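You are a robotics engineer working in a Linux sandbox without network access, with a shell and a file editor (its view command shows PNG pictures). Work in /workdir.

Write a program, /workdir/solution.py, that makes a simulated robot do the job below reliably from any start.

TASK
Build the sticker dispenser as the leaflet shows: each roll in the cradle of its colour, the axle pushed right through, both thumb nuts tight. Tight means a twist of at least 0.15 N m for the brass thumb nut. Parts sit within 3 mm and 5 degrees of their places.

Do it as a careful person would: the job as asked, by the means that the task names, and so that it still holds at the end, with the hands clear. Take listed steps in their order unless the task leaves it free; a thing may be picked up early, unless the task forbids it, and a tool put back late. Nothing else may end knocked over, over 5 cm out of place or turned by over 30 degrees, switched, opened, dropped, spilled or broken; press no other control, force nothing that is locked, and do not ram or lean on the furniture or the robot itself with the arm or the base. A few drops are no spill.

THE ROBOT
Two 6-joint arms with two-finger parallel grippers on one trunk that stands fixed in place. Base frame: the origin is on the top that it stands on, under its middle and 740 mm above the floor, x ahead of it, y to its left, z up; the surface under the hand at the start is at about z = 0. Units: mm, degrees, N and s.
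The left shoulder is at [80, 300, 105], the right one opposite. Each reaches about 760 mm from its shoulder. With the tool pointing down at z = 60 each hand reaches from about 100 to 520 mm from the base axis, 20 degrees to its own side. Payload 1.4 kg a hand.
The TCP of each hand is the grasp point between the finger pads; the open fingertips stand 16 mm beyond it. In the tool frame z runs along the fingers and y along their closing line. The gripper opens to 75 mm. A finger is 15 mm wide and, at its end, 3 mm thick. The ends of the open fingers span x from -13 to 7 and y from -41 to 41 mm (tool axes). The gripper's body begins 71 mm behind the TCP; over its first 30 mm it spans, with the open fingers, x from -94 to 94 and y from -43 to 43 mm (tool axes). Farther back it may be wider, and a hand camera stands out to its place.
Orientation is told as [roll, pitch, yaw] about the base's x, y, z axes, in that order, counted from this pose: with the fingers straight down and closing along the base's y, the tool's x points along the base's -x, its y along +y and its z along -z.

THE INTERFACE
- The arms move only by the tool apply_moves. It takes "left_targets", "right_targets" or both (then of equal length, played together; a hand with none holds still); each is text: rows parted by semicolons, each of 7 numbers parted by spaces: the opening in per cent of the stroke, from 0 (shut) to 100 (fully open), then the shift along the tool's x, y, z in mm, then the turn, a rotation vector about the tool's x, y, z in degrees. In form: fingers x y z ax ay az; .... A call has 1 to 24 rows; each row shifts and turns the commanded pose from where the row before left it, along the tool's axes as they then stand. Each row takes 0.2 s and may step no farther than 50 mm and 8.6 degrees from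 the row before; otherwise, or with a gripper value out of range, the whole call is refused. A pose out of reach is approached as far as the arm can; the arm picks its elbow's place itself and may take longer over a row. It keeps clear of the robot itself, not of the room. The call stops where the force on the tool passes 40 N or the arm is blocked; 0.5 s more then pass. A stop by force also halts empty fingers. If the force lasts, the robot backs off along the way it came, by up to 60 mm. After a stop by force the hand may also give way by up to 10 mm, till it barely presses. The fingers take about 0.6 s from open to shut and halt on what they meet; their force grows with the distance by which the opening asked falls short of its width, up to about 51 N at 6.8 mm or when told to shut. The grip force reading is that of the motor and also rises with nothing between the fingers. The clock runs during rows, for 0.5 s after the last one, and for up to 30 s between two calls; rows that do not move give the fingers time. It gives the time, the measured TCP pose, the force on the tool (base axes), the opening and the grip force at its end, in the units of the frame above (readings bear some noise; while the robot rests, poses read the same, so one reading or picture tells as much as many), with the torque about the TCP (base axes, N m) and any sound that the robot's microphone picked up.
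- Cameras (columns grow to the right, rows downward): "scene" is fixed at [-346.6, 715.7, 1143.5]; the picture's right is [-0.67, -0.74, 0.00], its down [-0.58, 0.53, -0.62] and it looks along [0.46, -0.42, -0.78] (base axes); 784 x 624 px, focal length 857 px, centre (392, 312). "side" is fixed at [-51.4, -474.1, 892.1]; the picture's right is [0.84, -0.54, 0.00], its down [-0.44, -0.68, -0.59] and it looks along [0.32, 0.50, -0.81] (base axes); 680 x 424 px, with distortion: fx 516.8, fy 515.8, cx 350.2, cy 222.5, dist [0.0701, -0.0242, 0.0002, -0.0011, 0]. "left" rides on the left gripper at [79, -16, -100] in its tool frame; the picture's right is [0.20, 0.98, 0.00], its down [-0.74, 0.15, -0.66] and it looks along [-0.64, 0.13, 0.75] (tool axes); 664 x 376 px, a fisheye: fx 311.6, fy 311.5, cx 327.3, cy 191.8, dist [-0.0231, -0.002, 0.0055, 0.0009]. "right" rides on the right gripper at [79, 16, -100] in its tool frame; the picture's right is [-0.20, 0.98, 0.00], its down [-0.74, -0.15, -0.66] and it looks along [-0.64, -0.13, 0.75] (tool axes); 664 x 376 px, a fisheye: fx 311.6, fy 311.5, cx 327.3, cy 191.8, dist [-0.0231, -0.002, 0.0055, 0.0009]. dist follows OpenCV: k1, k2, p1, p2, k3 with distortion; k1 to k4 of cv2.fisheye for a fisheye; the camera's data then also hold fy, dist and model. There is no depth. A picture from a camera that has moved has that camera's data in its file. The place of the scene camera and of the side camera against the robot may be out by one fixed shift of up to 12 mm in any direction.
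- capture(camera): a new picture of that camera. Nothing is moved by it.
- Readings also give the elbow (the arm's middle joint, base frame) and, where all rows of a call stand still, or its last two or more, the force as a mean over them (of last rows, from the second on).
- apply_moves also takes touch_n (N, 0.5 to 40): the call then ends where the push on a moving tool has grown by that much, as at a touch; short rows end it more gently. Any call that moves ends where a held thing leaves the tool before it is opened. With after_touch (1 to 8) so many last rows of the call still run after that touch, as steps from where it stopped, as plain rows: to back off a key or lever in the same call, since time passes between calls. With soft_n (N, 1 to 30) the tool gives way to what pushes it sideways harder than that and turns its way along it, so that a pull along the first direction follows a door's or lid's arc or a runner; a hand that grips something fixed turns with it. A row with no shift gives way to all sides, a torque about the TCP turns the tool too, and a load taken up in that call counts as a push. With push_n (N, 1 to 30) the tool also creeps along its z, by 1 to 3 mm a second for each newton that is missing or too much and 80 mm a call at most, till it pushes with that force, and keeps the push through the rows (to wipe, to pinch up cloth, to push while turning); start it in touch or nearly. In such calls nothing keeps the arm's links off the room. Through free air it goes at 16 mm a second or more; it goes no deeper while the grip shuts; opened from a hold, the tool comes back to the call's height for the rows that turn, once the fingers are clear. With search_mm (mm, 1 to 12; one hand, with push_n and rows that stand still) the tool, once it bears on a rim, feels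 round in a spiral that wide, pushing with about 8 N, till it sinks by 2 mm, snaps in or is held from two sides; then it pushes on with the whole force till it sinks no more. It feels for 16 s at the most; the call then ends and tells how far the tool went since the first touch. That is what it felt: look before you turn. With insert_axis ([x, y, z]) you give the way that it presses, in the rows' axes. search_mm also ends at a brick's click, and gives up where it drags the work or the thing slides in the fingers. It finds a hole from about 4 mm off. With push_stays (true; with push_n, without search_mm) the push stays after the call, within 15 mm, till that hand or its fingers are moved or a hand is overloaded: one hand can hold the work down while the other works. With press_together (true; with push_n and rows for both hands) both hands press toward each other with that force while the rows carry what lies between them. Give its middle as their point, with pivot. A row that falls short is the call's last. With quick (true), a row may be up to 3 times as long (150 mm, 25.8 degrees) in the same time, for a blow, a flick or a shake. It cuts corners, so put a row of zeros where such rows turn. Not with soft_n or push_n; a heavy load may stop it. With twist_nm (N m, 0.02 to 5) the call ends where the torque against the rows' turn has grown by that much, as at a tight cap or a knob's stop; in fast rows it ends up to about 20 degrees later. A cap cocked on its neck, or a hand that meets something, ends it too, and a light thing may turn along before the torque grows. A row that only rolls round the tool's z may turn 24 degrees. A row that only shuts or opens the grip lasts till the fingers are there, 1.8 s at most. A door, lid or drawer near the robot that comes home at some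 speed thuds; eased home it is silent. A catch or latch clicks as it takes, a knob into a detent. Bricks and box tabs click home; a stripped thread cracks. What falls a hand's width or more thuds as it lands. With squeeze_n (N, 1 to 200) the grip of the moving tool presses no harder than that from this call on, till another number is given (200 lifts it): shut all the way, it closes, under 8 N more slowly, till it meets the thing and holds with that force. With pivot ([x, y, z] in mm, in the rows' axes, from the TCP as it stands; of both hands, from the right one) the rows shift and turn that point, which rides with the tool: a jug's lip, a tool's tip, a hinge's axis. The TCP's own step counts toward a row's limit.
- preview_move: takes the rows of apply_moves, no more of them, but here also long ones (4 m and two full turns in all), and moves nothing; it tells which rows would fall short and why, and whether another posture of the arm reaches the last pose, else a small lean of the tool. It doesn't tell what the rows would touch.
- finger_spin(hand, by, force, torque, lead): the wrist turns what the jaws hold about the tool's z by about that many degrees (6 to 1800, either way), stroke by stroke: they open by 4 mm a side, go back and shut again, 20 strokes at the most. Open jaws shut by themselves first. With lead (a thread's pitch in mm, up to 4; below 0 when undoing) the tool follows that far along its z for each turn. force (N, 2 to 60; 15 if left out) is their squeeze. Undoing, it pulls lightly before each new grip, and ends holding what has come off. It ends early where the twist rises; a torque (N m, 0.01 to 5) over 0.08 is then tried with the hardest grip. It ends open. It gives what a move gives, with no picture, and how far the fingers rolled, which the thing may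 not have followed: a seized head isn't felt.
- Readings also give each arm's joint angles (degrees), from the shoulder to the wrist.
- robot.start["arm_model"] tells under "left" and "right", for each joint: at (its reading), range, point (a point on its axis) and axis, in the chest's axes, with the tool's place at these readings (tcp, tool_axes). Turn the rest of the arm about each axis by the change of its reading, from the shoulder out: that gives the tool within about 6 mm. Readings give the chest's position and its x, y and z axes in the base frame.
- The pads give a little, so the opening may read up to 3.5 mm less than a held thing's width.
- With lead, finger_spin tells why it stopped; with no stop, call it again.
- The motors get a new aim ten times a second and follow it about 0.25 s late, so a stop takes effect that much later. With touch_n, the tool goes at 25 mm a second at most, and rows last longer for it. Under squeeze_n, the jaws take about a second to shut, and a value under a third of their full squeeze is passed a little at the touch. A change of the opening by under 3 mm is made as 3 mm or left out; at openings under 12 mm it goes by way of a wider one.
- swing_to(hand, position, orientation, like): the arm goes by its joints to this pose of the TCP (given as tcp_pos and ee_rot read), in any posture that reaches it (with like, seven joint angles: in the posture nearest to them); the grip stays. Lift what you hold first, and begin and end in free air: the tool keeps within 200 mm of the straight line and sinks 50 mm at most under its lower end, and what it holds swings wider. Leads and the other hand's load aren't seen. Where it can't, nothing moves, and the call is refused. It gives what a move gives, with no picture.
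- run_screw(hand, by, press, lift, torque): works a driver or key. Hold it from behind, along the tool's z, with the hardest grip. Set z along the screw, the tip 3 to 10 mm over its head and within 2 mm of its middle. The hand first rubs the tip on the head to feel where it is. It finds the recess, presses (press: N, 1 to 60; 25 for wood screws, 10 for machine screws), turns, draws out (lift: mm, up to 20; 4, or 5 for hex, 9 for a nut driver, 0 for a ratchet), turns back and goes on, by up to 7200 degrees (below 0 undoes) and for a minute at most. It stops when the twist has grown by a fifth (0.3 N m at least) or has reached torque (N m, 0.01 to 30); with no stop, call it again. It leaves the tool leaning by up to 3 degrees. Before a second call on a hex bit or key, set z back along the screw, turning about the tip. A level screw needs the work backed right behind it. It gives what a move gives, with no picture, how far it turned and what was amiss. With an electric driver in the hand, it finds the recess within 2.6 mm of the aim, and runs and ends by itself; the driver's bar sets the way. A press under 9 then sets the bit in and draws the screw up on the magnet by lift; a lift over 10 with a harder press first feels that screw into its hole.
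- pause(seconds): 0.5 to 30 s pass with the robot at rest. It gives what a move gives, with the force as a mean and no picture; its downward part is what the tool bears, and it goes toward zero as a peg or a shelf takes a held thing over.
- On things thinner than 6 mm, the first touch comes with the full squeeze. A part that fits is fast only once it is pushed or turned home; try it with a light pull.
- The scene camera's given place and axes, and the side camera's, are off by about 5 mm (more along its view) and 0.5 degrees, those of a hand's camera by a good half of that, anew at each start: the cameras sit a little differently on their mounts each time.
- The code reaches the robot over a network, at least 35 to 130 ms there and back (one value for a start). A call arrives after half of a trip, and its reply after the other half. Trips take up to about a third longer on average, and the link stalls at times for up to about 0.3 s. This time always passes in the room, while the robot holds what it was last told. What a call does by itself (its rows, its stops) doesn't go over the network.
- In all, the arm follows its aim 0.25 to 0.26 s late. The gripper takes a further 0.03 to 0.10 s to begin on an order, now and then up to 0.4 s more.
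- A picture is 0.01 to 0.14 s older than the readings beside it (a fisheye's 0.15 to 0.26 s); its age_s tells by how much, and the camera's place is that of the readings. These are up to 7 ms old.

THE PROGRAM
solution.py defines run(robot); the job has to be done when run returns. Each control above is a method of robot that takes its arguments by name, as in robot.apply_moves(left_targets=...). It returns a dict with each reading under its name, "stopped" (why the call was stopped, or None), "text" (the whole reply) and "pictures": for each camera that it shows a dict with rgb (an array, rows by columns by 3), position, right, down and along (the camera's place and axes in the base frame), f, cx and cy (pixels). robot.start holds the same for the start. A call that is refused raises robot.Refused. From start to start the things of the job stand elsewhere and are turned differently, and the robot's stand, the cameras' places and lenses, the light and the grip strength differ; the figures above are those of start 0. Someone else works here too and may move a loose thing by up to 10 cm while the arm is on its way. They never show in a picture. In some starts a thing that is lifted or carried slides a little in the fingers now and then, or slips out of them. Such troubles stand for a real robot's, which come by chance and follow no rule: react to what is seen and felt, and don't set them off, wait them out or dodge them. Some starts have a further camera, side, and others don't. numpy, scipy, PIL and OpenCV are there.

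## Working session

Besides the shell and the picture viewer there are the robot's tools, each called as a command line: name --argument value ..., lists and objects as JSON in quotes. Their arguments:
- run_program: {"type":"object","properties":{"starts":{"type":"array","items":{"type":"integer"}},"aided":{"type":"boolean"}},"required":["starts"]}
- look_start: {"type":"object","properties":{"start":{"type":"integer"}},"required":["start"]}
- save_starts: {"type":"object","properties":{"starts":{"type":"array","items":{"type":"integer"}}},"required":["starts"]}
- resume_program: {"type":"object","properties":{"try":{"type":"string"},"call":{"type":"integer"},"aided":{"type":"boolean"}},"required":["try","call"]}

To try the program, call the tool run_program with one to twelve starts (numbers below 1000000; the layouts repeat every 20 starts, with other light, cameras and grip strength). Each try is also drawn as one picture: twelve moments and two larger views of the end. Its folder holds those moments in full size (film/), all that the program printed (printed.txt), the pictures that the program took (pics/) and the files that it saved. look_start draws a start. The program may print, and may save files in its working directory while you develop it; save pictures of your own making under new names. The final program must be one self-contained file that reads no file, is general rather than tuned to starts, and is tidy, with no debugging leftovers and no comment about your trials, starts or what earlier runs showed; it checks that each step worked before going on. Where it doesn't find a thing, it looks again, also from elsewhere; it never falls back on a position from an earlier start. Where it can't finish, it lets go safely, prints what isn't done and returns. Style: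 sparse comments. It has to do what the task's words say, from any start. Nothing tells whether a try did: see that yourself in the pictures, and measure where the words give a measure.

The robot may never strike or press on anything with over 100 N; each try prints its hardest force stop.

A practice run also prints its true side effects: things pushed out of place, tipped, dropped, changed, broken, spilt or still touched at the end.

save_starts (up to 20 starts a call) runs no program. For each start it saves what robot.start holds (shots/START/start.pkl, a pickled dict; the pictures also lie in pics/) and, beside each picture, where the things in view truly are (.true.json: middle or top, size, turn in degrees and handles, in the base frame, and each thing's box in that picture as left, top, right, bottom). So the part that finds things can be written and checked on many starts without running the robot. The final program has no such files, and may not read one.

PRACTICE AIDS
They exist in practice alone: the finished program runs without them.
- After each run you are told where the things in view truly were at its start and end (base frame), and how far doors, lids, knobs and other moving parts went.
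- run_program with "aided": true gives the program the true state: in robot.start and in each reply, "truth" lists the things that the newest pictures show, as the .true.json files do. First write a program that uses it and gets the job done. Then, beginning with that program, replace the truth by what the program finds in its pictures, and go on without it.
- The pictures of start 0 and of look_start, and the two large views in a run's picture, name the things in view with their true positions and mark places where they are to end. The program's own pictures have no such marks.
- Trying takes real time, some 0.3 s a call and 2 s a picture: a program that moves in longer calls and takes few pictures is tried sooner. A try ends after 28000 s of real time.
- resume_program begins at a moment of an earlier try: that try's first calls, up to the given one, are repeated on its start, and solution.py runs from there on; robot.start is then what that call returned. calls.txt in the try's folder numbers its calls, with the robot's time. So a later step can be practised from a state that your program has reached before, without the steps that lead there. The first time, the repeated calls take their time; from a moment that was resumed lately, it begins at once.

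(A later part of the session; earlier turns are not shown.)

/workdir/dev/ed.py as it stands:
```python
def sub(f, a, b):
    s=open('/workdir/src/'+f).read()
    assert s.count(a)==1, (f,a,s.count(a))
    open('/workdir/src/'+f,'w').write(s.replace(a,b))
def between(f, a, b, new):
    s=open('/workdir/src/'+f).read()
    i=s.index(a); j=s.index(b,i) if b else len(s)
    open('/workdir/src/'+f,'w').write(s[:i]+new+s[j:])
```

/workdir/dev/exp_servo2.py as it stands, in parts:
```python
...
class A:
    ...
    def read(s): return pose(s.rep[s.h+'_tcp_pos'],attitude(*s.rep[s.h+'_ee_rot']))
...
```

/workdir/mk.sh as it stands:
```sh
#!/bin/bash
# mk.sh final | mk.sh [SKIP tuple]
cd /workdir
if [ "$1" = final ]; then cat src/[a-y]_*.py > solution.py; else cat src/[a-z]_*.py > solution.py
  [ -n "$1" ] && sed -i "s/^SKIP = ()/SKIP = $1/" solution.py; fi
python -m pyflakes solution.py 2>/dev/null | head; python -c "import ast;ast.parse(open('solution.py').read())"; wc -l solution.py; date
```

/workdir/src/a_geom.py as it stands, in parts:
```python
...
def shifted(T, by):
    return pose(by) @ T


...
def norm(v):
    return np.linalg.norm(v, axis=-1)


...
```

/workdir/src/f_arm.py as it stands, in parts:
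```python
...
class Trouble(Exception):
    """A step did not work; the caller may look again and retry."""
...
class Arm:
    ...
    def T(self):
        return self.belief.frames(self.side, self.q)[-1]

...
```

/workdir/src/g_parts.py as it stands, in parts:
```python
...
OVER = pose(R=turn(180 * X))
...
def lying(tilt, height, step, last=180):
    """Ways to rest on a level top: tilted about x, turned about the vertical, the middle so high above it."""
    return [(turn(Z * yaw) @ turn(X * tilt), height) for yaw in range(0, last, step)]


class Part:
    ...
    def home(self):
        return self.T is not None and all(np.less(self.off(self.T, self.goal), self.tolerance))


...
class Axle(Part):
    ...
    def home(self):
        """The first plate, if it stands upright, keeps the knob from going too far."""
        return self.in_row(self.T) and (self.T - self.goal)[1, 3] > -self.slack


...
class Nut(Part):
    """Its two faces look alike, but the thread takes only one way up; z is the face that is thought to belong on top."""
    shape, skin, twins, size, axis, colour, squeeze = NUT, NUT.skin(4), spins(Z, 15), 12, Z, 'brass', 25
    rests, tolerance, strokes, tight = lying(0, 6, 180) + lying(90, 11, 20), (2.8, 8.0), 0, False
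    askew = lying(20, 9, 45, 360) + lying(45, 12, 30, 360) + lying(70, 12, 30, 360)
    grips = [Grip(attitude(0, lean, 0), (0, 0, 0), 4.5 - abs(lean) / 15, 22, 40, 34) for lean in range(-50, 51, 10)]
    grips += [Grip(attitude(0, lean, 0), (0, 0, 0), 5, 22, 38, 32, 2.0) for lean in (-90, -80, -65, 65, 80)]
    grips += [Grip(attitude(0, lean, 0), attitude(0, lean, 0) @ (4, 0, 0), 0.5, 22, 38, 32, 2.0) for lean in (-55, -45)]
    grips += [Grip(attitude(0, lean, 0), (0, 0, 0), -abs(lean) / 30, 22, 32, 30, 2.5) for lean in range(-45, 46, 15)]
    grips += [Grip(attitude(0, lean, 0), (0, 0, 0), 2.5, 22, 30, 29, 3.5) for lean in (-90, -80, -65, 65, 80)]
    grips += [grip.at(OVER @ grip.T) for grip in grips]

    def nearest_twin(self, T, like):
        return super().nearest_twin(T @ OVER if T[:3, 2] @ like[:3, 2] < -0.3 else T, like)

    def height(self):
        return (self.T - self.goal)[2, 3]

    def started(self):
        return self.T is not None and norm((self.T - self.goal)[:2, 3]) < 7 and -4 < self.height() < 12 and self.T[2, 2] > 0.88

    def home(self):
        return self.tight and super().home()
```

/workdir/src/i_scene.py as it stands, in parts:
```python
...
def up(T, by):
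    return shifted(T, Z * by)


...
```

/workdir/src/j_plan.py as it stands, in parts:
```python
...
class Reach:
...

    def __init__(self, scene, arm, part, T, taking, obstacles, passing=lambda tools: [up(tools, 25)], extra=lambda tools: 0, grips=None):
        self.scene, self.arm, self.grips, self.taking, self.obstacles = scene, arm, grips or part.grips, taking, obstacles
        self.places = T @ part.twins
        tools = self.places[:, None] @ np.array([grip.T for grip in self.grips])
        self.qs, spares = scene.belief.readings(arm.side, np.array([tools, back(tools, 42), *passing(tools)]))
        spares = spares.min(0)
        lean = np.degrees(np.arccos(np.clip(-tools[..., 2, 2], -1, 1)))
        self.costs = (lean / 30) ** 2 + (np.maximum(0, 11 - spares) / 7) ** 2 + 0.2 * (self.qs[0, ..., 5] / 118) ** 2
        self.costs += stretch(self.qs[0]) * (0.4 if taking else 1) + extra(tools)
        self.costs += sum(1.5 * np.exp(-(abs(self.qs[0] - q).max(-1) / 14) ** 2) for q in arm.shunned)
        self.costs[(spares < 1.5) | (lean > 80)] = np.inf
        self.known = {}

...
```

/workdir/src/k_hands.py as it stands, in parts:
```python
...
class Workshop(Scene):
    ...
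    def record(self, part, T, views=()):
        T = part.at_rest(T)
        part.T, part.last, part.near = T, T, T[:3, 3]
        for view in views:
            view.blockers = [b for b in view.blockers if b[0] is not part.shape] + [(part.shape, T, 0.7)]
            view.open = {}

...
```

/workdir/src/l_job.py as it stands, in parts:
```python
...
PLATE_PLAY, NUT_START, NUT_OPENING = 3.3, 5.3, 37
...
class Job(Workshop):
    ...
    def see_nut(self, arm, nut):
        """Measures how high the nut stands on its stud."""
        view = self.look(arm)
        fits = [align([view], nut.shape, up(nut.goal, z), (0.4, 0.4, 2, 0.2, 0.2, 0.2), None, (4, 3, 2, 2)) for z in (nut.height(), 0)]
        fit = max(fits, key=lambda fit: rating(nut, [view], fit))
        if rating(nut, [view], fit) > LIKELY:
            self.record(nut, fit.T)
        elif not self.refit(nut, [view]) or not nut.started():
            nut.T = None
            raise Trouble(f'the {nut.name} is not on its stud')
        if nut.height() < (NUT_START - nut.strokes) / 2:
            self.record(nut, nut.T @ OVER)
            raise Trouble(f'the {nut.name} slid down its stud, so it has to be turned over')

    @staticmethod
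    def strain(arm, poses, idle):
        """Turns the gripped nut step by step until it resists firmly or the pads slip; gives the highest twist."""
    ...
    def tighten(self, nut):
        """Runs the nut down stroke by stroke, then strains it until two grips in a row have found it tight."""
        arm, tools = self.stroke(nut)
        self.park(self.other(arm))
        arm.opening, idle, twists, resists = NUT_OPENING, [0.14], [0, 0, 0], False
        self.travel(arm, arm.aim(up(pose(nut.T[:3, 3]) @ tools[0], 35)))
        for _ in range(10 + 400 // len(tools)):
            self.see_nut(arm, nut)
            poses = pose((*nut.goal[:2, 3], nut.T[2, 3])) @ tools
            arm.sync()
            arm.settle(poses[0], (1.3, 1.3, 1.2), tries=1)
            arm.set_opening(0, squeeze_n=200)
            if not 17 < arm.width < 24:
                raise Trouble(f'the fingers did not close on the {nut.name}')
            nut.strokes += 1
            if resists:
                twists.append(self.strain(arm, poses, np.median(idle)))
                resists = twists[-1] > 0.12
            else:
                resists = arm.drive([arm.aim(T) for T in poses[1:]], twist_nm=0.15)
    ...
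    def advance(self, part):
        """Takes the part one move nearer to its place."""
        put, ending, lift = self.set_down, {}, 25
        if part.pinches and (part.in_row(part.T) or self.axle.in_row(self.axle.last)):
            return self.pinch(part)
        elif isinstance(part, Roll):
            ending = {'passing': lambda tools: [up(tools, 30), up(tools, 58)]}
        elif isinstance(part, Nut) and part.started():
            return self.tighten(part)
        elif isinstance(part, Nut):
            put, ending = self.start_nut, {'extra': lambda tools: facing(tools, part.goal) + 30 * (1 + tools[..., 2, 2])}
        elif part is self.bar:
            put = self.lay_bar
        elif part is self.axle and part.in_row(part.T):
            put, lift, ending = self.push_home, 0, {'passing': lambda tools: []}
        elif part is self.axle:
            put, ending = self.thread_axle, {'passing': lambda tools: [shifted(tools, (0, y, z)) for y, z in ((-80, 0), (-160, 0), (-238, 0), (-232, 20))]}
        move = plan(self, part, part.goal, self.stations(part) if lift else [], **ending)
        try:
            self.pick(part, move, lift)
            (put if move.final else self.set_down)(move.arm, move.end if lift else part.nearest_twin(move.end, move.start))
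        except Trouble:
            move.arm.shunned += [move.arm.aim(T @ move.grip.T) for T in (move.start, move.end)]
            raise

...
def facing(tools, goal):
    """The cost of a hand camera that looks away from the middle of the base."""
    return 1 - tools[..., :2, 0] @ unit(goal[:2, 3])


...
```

```bash
cd /workdir && grep -n -B12 -A4 "Trying again" runs/029_start85/printed.txt | cut -c1-220 | head -40; echo ======; grep -n -E "^PLAN thumb|Trying|held thumb|refit thumb|study|detect thumb" runs/029_start95/printed.txt | cut -c1-190 | tail -60
```

```text
743-    preview right 1 right hand would fall short: row 1 (row 1: the arm would meet the robot's body; short by 74.0 mm and 20.0 degrees; another posture of the arm reaches the last p
744-    preview right 1 right hand would fall short: row 1 (row 1: the arm would meet the robot's body; short by 57.0 mm and 12.0 degrees; no clear posture reaches the last pose from h
745-    preview right 1 right hand would fall short: row 1 (row 1: the arm would meet the robot's body; short by 43.0 mm and 10.0 degrees; no clear posture reaches the last pose from h
746-    preview right 1 right hand would fall short: row 1 (row 1: the arm would meet the robot's body; short by 74.0 mm and 21.0 degrees; another posture of the arm reaches the last p
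747-PLAN thumb nut 2 right cost 6.0 final w 22 z [-0.1  -0.33 -0.94] [-0.24  0.24 -0.94] 0.7s
748-  [1179] travel left [ 20. -20.  95.  80.   0.   0.] err [-1.2 -0.4  1.6  0.2 -0.2  0. ]
749-  [1184] travel right [ 74.   5. 123.  76.   6.   3.] err [ 0.4 -2.  -0.9 -0.5  0.3  0.6]
750-[1184] pic 177 right kit 0.81/314 [-0.03  0.5  -0.33  0.17  0.01 -0.12] 
751-  refit thumb nut 2 ok 0.60 n48 [-255.2 -297.7    6.2] off 270.0 mm 0.5 deg
752-    line err [-0.2 -1.4  1.8 -0.5  0.3  0.4] F [1.7, 1.3, 4.3]
753-    opening 0 -> 21.0 21.4
754-    REPLY None ["right hand out of reach, approached as far as the arm can: row 5 (row 5: the arm would meet the robot's body; short by 4.0 mm and 0.0 degrees)"]
755:Trying again: the right arm halted: out of reach.
756-    line err [ 1.1  2.2  4.1  0.9 -0.1 -0.1] F [1.3, 3.5, -1.3]
757-[1194] pic 178 right kit 0.88/354 [-0.47  0.34 -0.25  0.04 -0.04  0.08] 
758-  held thumb nut 2 0.73/40 v1 sure at [-191.1 -179.7   39.2    1.6   -0.3    0. ] hold [-2.1 -0.1 12.6] chg [-0.  -0.7  0. ]
759-  [1200] travel right [ 18.  -9. 128.  51.   0. -17.] err [-1.2 -1.1 -0.2 -0.1  0.4 -0.2]
======
674:  held thumb nut 1 0.54/25 v1 sure at [ -50.9 -194.5  -18.3    0.1    0.1   -0. ] hold [-0.8  0.  11. ] chg [-0.  0. -0.]
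677:  held thumb nut 1 0.54/25 v1 sure at [ -50.7 -194.2  -19.5    0.    -1.     0. ] hold [-0.8  0.  11. ] chg [-0.  0. -0.]
680:  held thumb nut 1 0.52/24 v1 sure at [ -49.8 -193.9  -19.5    0.5   -1.4    0. ] hold [-0.8  0.  11. ] chg [ 0.  0. -0.]
684:  held thumb nut 1 0.48/22 v1 UNSURE at [ -51.4 -193.   -18.     0.2   -0.1    0. ] hold [-0.8  0.  11. ] chg [0. 0. 0.]
687:  held thumb nut 1 0.41/19 v1 UNSURE at [ -51.3 -192.7  -19.9    0.4   -0.7    0. ] hold [-0.8  0.  11. ] chg [0. 0. 0.]
690:  held thumb nut 1 0.44/20 v1 UNSURE at [ -49.9 -191.8  -19.6    1.1   -1.2    0. ] hold [-0.8  0.  11. ] chg [0. 0. 0.]
696:  held thumb nut 1 0.53/43 v2 sure at [ -49.1 -193.2  -17.6    0.8   -1.7    0. ] hold [-0.2  0.  11.1] chg [0.6 0.1 0.4]
700:  held thumb nut 1 0.43/35 v2 UNSURE at [ -50.7 -194.   -18.3    0.1   -0.2    0. ] hold [-0.2  0.  11.1] chg [0. 0. 0.]
707:  held thumb nut 1 0.42/34 v2 UNSURE at [ -50.5 -193.1  -18.4    0.8   -0.9    0. ] hold [-0.2  0.  11.1] chg [0. 0. 0.]
711:  held thumb nut 1 0.42/34 v2 UNSURE at [ -49.4 -191.9  -19.5    0.8   -0.9    0. ] hold [-0.2  0.  11.1] chg [0. 0. 0.]
716:  held thumb nut 1 0.44/36 v2 UNSURE at [ -50.7 -193.5  -18.5    0.4   -0.1    0. ] hold [-0.2  0.  11.1] chg [0. 0. 0.]
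720:  held thumb nut 1 0.42/35 v2 UNSURE at [ -50.5 -192.4  -19.7    0.7   -0.6    0. ] hold [-0.2  0.  11.1] chg [0. 0. 0.]
724:  held thumb nut 1 0.40/33 v2 UNSURE at [ -49.7 -192.   -19.5    1.    -1.3    0. ] hold [-0.2  0.  11.1] chg [0. 0. 0.]
729:  held thumb nut 1 0.45/36 v2 UNSURE at [ -50.  -193.8  -18.2    0.4   -0.1    0. ] hold [-0.2  0.  11.1] chg [0. 0. 0.]
733:  held thumb nut 1 0.47/38 v2 UNSURE at [ -49.6 -193.   -19.3    0.7   -0.5   -0. ] hold [-0.2  0.  11.1] chg [0. 0. 0.]
737:  held thumb nut 1 0.41/34 v2 UNSURE at [ -48.6 -192.2  -19.5    1.    -1.5    0. ] hold [-0.2  0.  11.1] chg [0. 0. 0.]
742:  held thumb nut 1 0.46/21 v1 UNSURE at [ -47.9 -192.2   33.3    0.6   -1.6    0. ] hold [-0.2  0.  11.1] chg [0. 0. 0.]
749:  held thumb nut 1 0.58/26 v1 sure at [ -49.6 -194.6   -7.4    0.2    0.    -0. ] hold [-0.3  0.  11.3] chg [-0.   0.2 -0.1]
752:  held thumb nut 1 0.50/23 v1 sure at [ -49.7 -193.9  -18.4    0.1    0.1   -0. ] hold [-0.3  0.  11.3] chg [-0.  0. -0.]
755:  held thumb nut 1 0.42/19 v1 UNSURE at [ -48.8 -191.6  -20.     0.6   -1.3    0. ] hold [-0.3  0.  11.3] chg [0. 0. 0.]
758:  held thumb nut 1 0.39/18 v1 UNSURE at [ -48.2 -191.2  -19.8    0.9   -1.7    0. ] hold [-0.3  0.  11.3] chg [0. 0. 0.]
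764:  held thumb nut 1 0.51/42 v2 sure at [ -47.9 -192.4  -16.8    0.4   -2.1    0. ] hold [-0.1  0.  11.1] chg [ 0.1 -0.2  0.1]
768:  held thumb nut 1 0.45/37 v2 UNSURE at [ -49.5 -193.7  -18.3    0.4   -0.3    0. ] hold [-0.1  0.  11.1] chg [0. 0. 0.]
775:  held thumb nut 1 0.43/36 v2 UNSURE at [ -49.2 -191.9  -18.4    1.2   -1.3    0. ] hold [-0.1  0.  11.1] chg [0. 0. 0.]
779:  held thumb nut 1 0.38/31 v2 UNSURE at [ -48.6 -191.7  -19.6    0.6   -1.1    0. ] hold [-0.1  0.  11.1] chg [0. 0. 0.]
784:  held thumb nut 1 0.43/35 v2 UNSURE at [ -49.7 -192.8  -18.5    0.3   -0.4    0. ] hold [-0.1  0.  11.1] chg [0. 0. 0.]
788:  held thumb nut 1 0.40/33 v2 UNSURE at [ -49.3 -191.2  -19.6    0.8   -0.7    0. ] hold [-0.1  0.  11.1] chg [0. 0. 0.]
792:  held thumb nut 1 0.39/32 v2 UNSURE at [ -48.6 -191.   -19.5    0.8   -1.5    0. ] hold [-0.1  0.  11.1] chg [0. 0. 0.]
797:  held thumb nut 1 0.45/37 v2 UNSURE at [ -50.2 -194.4  -17.9   -0.    -0.2    0. ] hold [-0.1  0.  11.1] chg [0. 0. 0.]
801:  held thumb nut 1 0.42/34 v2 UNSURE at [ -49.2 -192.9  -19.4    0.5   -0.7    0. ] hold [-0.1  0.  11.1] chg [0. 0. 0.]
805:  held thumb nut 1 0.42/34 v2 UNSURE at [ -47.7 -191.2  -19.5    0.9   -1.6    0. ] hold [-0.1  0.  11.1] chg [0. 0. 0.]
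810:  held thumb nut 1 0.37/30 v2 UNSURE at [ -49.6 -194.   -18.2    0.4   -0.     0. ] hold [-0.1  0.  11.1] chg [0. 0. 0.]
815:  held thumb nut 1 0.42/34 v2 UNSURE at [ -49.3 -192.9  -19.5    0.5   -0.5    0. ] hold [-0.1  0.  11.1] chg [0. 0. 0.]
819:  held thumb nut 1 0.37/31 v2 UNSURE at [ -48.6 -192.2  -19.6    0.7   -1.5    0. ] hold [-0.1  0.  11.1] chg [0. 0. 0.]
826:  refit thumb nut 1 ok 0.56 n53 [-109.6  -76.9   30.3] off 197.7 mm 2.5 deg
830:PLAN thumb nut 1 left cost 0.1 final w 22 z [ 0.04  0.02 -1.  ] [ 0.  0. -1.] 0.1s
833:  refit thumb nut 1 ok 0.50 n49 [-109.6  -77.1   30.2] off 197.8 mm 2.3 deg
839:  held thumb nut 1 0.08/4 v1 UNSURE at [-1.3  0.2 24.9 -0.  -0.1 -0. ] hold [-0.   0.  11.8] chg [0. 0. 0.]
844:  held thumb nut 1 0.09/6 v2 UNSURE at [-1.5  0.4 24.6 -0.  -0.  -0. ] hold [-0.   0.  11.8] chg [0. 0. 0.]
850:  held thumb nut 1 0.64/38 v2 sure at [ 0.1 -0.  14.3 -0.6 -0.3  0. ] hold [-0.3 -0.1  9.5] chg [-0.2 -2.2 -0.5]
855:  held thumb nut 1 0.61/34 v2 sure at [ 0.4 -0.  13.  -0.2 -0.   0. ] hold [-0.2 -0.1  9.2] chg [ 0.1 -0.3 -0.2]
859:  held thumb nut 1 0.78/44 v2 sure at [-0.2  0.1  6.   0.4  0.2  0. ] hold [ 0.2 -0.1  9.1] chg [ 0.3 -0.1  0.8]
863:  refit thumb nut 1 ok 0.67 n63 [-62.1 113.9  55.4] off 6.0 mm 0.5 deg
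949:PLAN thumb nut 2 right cost 1.5 final w 22 z [-0.06  0.15 -0.99] [-0.   -0.17 -0.98] 0.2s
953:  refit thumb nut 2 FAILED 0.00 n0
954:Trying again: the thumb nut 2 is not where it was.
960:  study thumb nut 2 False 
962:  detect thumb nut 2 0.00 [257] 0s
964:  detect thumb nut 2 0.00 [257, 258] 0s
966:  detect thumb nut 2 0.22 [257, 258, 259] [-101.6  -83.8   18.5] y [ 0.  1. -0.] z [-0.  0.  1.] 0s
968:  detect thumb nut 2 0.22 [258, 259, 260] [-101.6  -83.8   18.5] y [ 0.  1. -0.] z [-0.  0.  1.] 0s
970:  detect thumb nut 2 0.00 [259, 260, 261] 0s
972:  detect thumb nut 2 0.68 [258, 261, 262] [-103.4  -76.2   18. ] y [-0.    1.   -0.01] z [-0.01  0.01  1.  ] 0s
975:  study thumb nut 2 True [-103.24  -76.38   18.05]
976:PLAN thumb nut 2 right cost 0.8 final w 22 z [ 0.02 -0.   -1.  ] [ 0.  0. -1.] 0.3s
979:  refit thumb nut 2 ok 0.51 n49 [-104.   -76.1   18. ] off 64.7 mm 1.2 deg
985:  held thumb nut 2 0.70/37 v1 sure at [-2.  -0.4 24.8  1.2 -0.1  0. ] hold [ 1.4 -0.  11.7] chg [ 0.5  0.5 -0.9]
989:  held thumb nut 2 0.68/36 v1 sure at [-0.3 -0.4 11.4  0.3  0.2  0. ] hold [ 1.4 -0.  11.6] chg [ 0.1 -0.1 -0.4]
992:  held thumb nut 2 0.79/42 v1 sure at [-0.1  0.9  5.1  0.1 -0.2  0. ] hold [ 1.6 -0.  11.5] chg [ 0.2 -0.2  0.4]
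996:  refit thumb nut 2 ok 0.69 n65 [ -61.8 -113.7   54.6] off 5.2 mm 0.2 deg
```

```bash
cd /workdir && export OMP_NUM_THREADS=1 && cat > /tmp/e.py <<'EOF'
exec(open('/workdir/dev/ed.py').read())
sub('j_plan.py',"extra=lambda tools: 0, grips=None):","extra=lambda arm, tools: 0, grips=None):")
sub('j_plan.py',"+ extra(tools)","+ extra(arm, tools)")
sub('l_job.py',"""            put, ending = self.start_nut, {'extra': lambda tools: facing(tools, part.goal) + 30 * (1 + tools[..., 2, 2])}
""","""            part.loose = False
            put, ending = self.start_nut, {'extra': lambda arm, tools: facing(tools, part.goal) + 30 * (1 + tools[..., 2, 2])}
""")
sub('l_job.py',"""            put, ending = self.thread_axle, {'passing': lambda tools: [shifted(tools, (0, y, z)) for y, z in ((-80, 0), (-160, 0), (-238, 0), (-232, 20))]}
""","""            put, ending = self.thread_axle, {
                'passing': lambda tools: [shifted(tools, (0, y, z)) for y, z in ((-80, 0), (-160, 0), (-238, 0), (-232, 20))],
                'extra': lambda arm, tools: 6 * (arm.side == 'left')}  # the left hand is in a better place to watch the tip
""")
sub('g_parts.py',"    rests, tolerance, strokes, tight = lying(0, 6, 180) + lying(90, 11, 20), (2.8, 8.0), 0, False\n",
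"    rests, tolerance = lying(0, 6, 180) + lying(90, 11, 20), (2.8, 8.0)\n    strokes, tight, loose = 0, False, False\n")
sub('g_parts.py',"""        return self.T is not None and norm((self.T - self.goal)[:2, 3]) < 7 and -4 < self.height() < 12 and self.T[2, 2] > 0.88
""","""        if self.T is None or self.loose:
            return False
        return norm((self.T - self.goal)[:2, 3]) < 7 and -4 < self.height() < 12 and abs(self.T[2, 2]) > 0.88
""")
sub('l_job.py',"""        if nut.height() < (NUT_START - nut.strokes) / 2:
            self.record(nut, nut.T @ OVER)
            raise Trouble(f'the {nut.name} slid down its stud, so it has to be turned over')
""","""        if nut.height() < (NUT_START - nut.strokes) / 2:
            self.reject(nut, 'slid down its stud')

    def reject(self, nut, sign):
        """Takes the nut on the stud to be the wrong way up."""
        self.record(nut, nut.T @ OVER)
        nut.loose = True
        raise Trouble(f'the {nut.name} {sign}, so it has to be turned over')
""")
sub('l_job.py',"""        self.see_nut(arm, nut)
        if not nut.home():
""","""        self.see_nut(arm, nut)
        if max(twists) < 0.12:
            self.reject(nut, 'turns freely')
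        if not nut.home():
""")
EOF
python /tmp/e.py && ./mk.sh && (python dev/dry.py 4 5 8 & python dev/dry.py 12 13 16 & wait) 2>&1 | cut -c1-260
```

```text
  File "/tmp/e.py", line 23
    ""","""        if nut.height() < (NUT_START - nut.strokes) / 2:
        ^^^^^^^^^^^^^^^^^^^^^^^^^^^^^^^^^^^^^^^^^^^^^^^^^^^^^^^^^^^
SyntaxError: invalid syntax. Perhaps you forgot a comma?
```

```bash
cd /workdir && export OMP_NUM_THREADS=1 && cat > /tmp/e.py <<'EOF'
exec(open('/workdir/dev/ed.py').read())
sub('j_plan.py',"extra=lambda tools: 0, grips=None):","extra=lambda arm, tools: 0, grips=None):")
sub('j_plan.py',"+ extra(tools)","+ extra(arm, tools)")
sub('l_job.py',"""            put, ending = self.start_nut, {'extra': lambda tools: facing(tools, part.goal) + 30 * (1 + tools[..., 2, 2])}
""","""            part.loose = False
            put, ending = self.start_nut, {'extra': lambda arm, tools: facing(tools, part.goal) + 30 * (1 + tools[..., 2, 2])}
""")
sub('l_job.py',"""            put, ending = self.thread_axle, {'passing': lambda tools: [shifted(tools, (0, y, z)) for y, z in ((-80, 0), (-160, 0), (-238, 0), (-232, 20))]}
""","""            put, ending = self.thread_axle, {
                'passing': lambda tools: [shifted(tools, (0, y, z)) for y, z in ((-80, 0), (-160, 0), (-238, 0), (-232, 20))],
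                'extra': lambda arm, tools: 6 * (arm.side == 'left')}  # the left hand is in a better place to watch the tip
""")
sub('g_parts.py',"    rests, tolerance, strokes, tight = lying(0, 6, 180) + lying(90, 11, 20), (2.8, 8.0), 0, False\n",
"    rests, tolerance = lying(0, 6, 180) + lying(90, 11, 20), (2.8, 8.0)\n    strokes, tight, loose = 0, False, False\n")
sub('g_parts.py',"""        return self.T is not None and norm((self.T - self.goal)[:2, 3]) < 7 and -4 < self.height() < 12 and self.T[2, 2] > 0.88
""","""        if self.T is None or self.loose:
            return False
        return norm((self.T - self.goal)[:2, 3]) < 7 and -4 < self.height() < 12 and abs(self.T[2, 2]) > 0.88
""")
sub('l_job.py',"""            self.record(nut, nut.T @ OVER)
            raise Trouble(f'the {nut.name} slid down its stud, so it has to be turned over')
""",'''            self.reject(nut, 'slid down its stud')

    def reject(self, nut, sign):
        """Takes the nut on the stud to be the wrong way up."""
        self.record(nut, nut.T @ OVER)
        nut.loose = True
        raise Trouble(f'the {nut.name} {sign}, so it has to be turned over')
''')
sub('l_job.py',"""        for _ in range(10 + 400 // len(tools)):
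""","""        rounds = 10 + 400 // len(tools)
        for _ in range(rounds):
""")
sub('l_job.py',"""        self.see_nut(arm, nut)
        if not nut.home():
""","""        self.see_nut(arm, nut)
        if max(twists) < 0.12 and nut.strokes > rounds:
            self.reject(nut, 'turns freely')
        if not nut.home():
""")
EOF
python /tmp/e.py && ./mk.sh && (python dev/dry.py 4 5 8 & python dev/dry.py 12 13 16 & wait) 2>&1 | cut -c1-260
```

```text
2329 solution.py
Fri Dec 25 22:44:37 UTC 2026
12 pur:l3.9 yel:l1.2 gre:r0.7>[ -15. -215.] gre:l1.2 blu:l1.4 red:r3.8 ora:l1.4 axl:r5.2w19.6 W pee:l1.1 W thu:l0.2 Tl25 thu:r0.8 Tl25 Pl0 Pl0 Pl0 Pl15 Pl15 axl:l0.1w19.6 previews 11 sim 441 cpu 8
4 pur:r1.6>[  0. -82.] pur:l1.4 yel:l1.2 gre:r3.0 blu:l1.5 red:r1.6 ora:r1.5 axl:r5.1w19.6 W pee:l1.1 W thu:r0.1>[-112. -160.] thu:l0.1 Tl25 thu:r0.7 Tl25 Pl0 Pl0 Pl0 Pl15 Pr15 axl:l0.3w19.6 previews 12 sim 468 cpu 8
13 pur:l4.8 yel:l1.1 gre:r5.0 blu:l1.2 red:r3.4 ora:r1.1 axl:r5.1w19.6 W pee:l1.1 W thu:l1.4 Tl25 thu:r0.1 Tl25 Pl0 Pl0 Pl0 Pl15 Pr15 axl:l0.1w19.6 previews 12 sim 417 cpu 8
5 pur:r1.1>[  0. -82.] pur:l1.4 yel:l1.2 gre:r3.0 blu:r1.7 red:r1.7 ora:r1.4 axl:r5.1w19.6 W pee:l1.1 W thu:l0.3 Tl25 thu:r1.0>[ -55. -345.] thu:r0.3 Tl25 Pl0 Pl0 Pl0 Pl15 Pr15 axl:l0.3w19.6 previews 35 sim 470 cpu 9
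16 pur:r1.2 yel:r1.2 gre:r1.6 blu:r1.2 red:r1.5 ora:r1.1 axl:r0.3w19.6 W pee:l1.3 W thu:r1.2 Tl25 thu:r0.1 Tr25 Pr0 Pr0 Pl0 Pl15 Pr15 axl:r0.4w19.6 previews 14 sim 427 cpu 6
8 pur:l3.0 yel:l1.2 gre:l3.0 blu:l3.1 red:r3.3 ora:l1.8 axl:r5.2w19.6 W pee:l1.1 W thu:l0.3 Tl25 thu:r0.8 Tl25 Pl0 Pl0 Pl0 Pl15 Pl15 axl:l0.1w19.6 previews 11 sim 424 cpu 7
```

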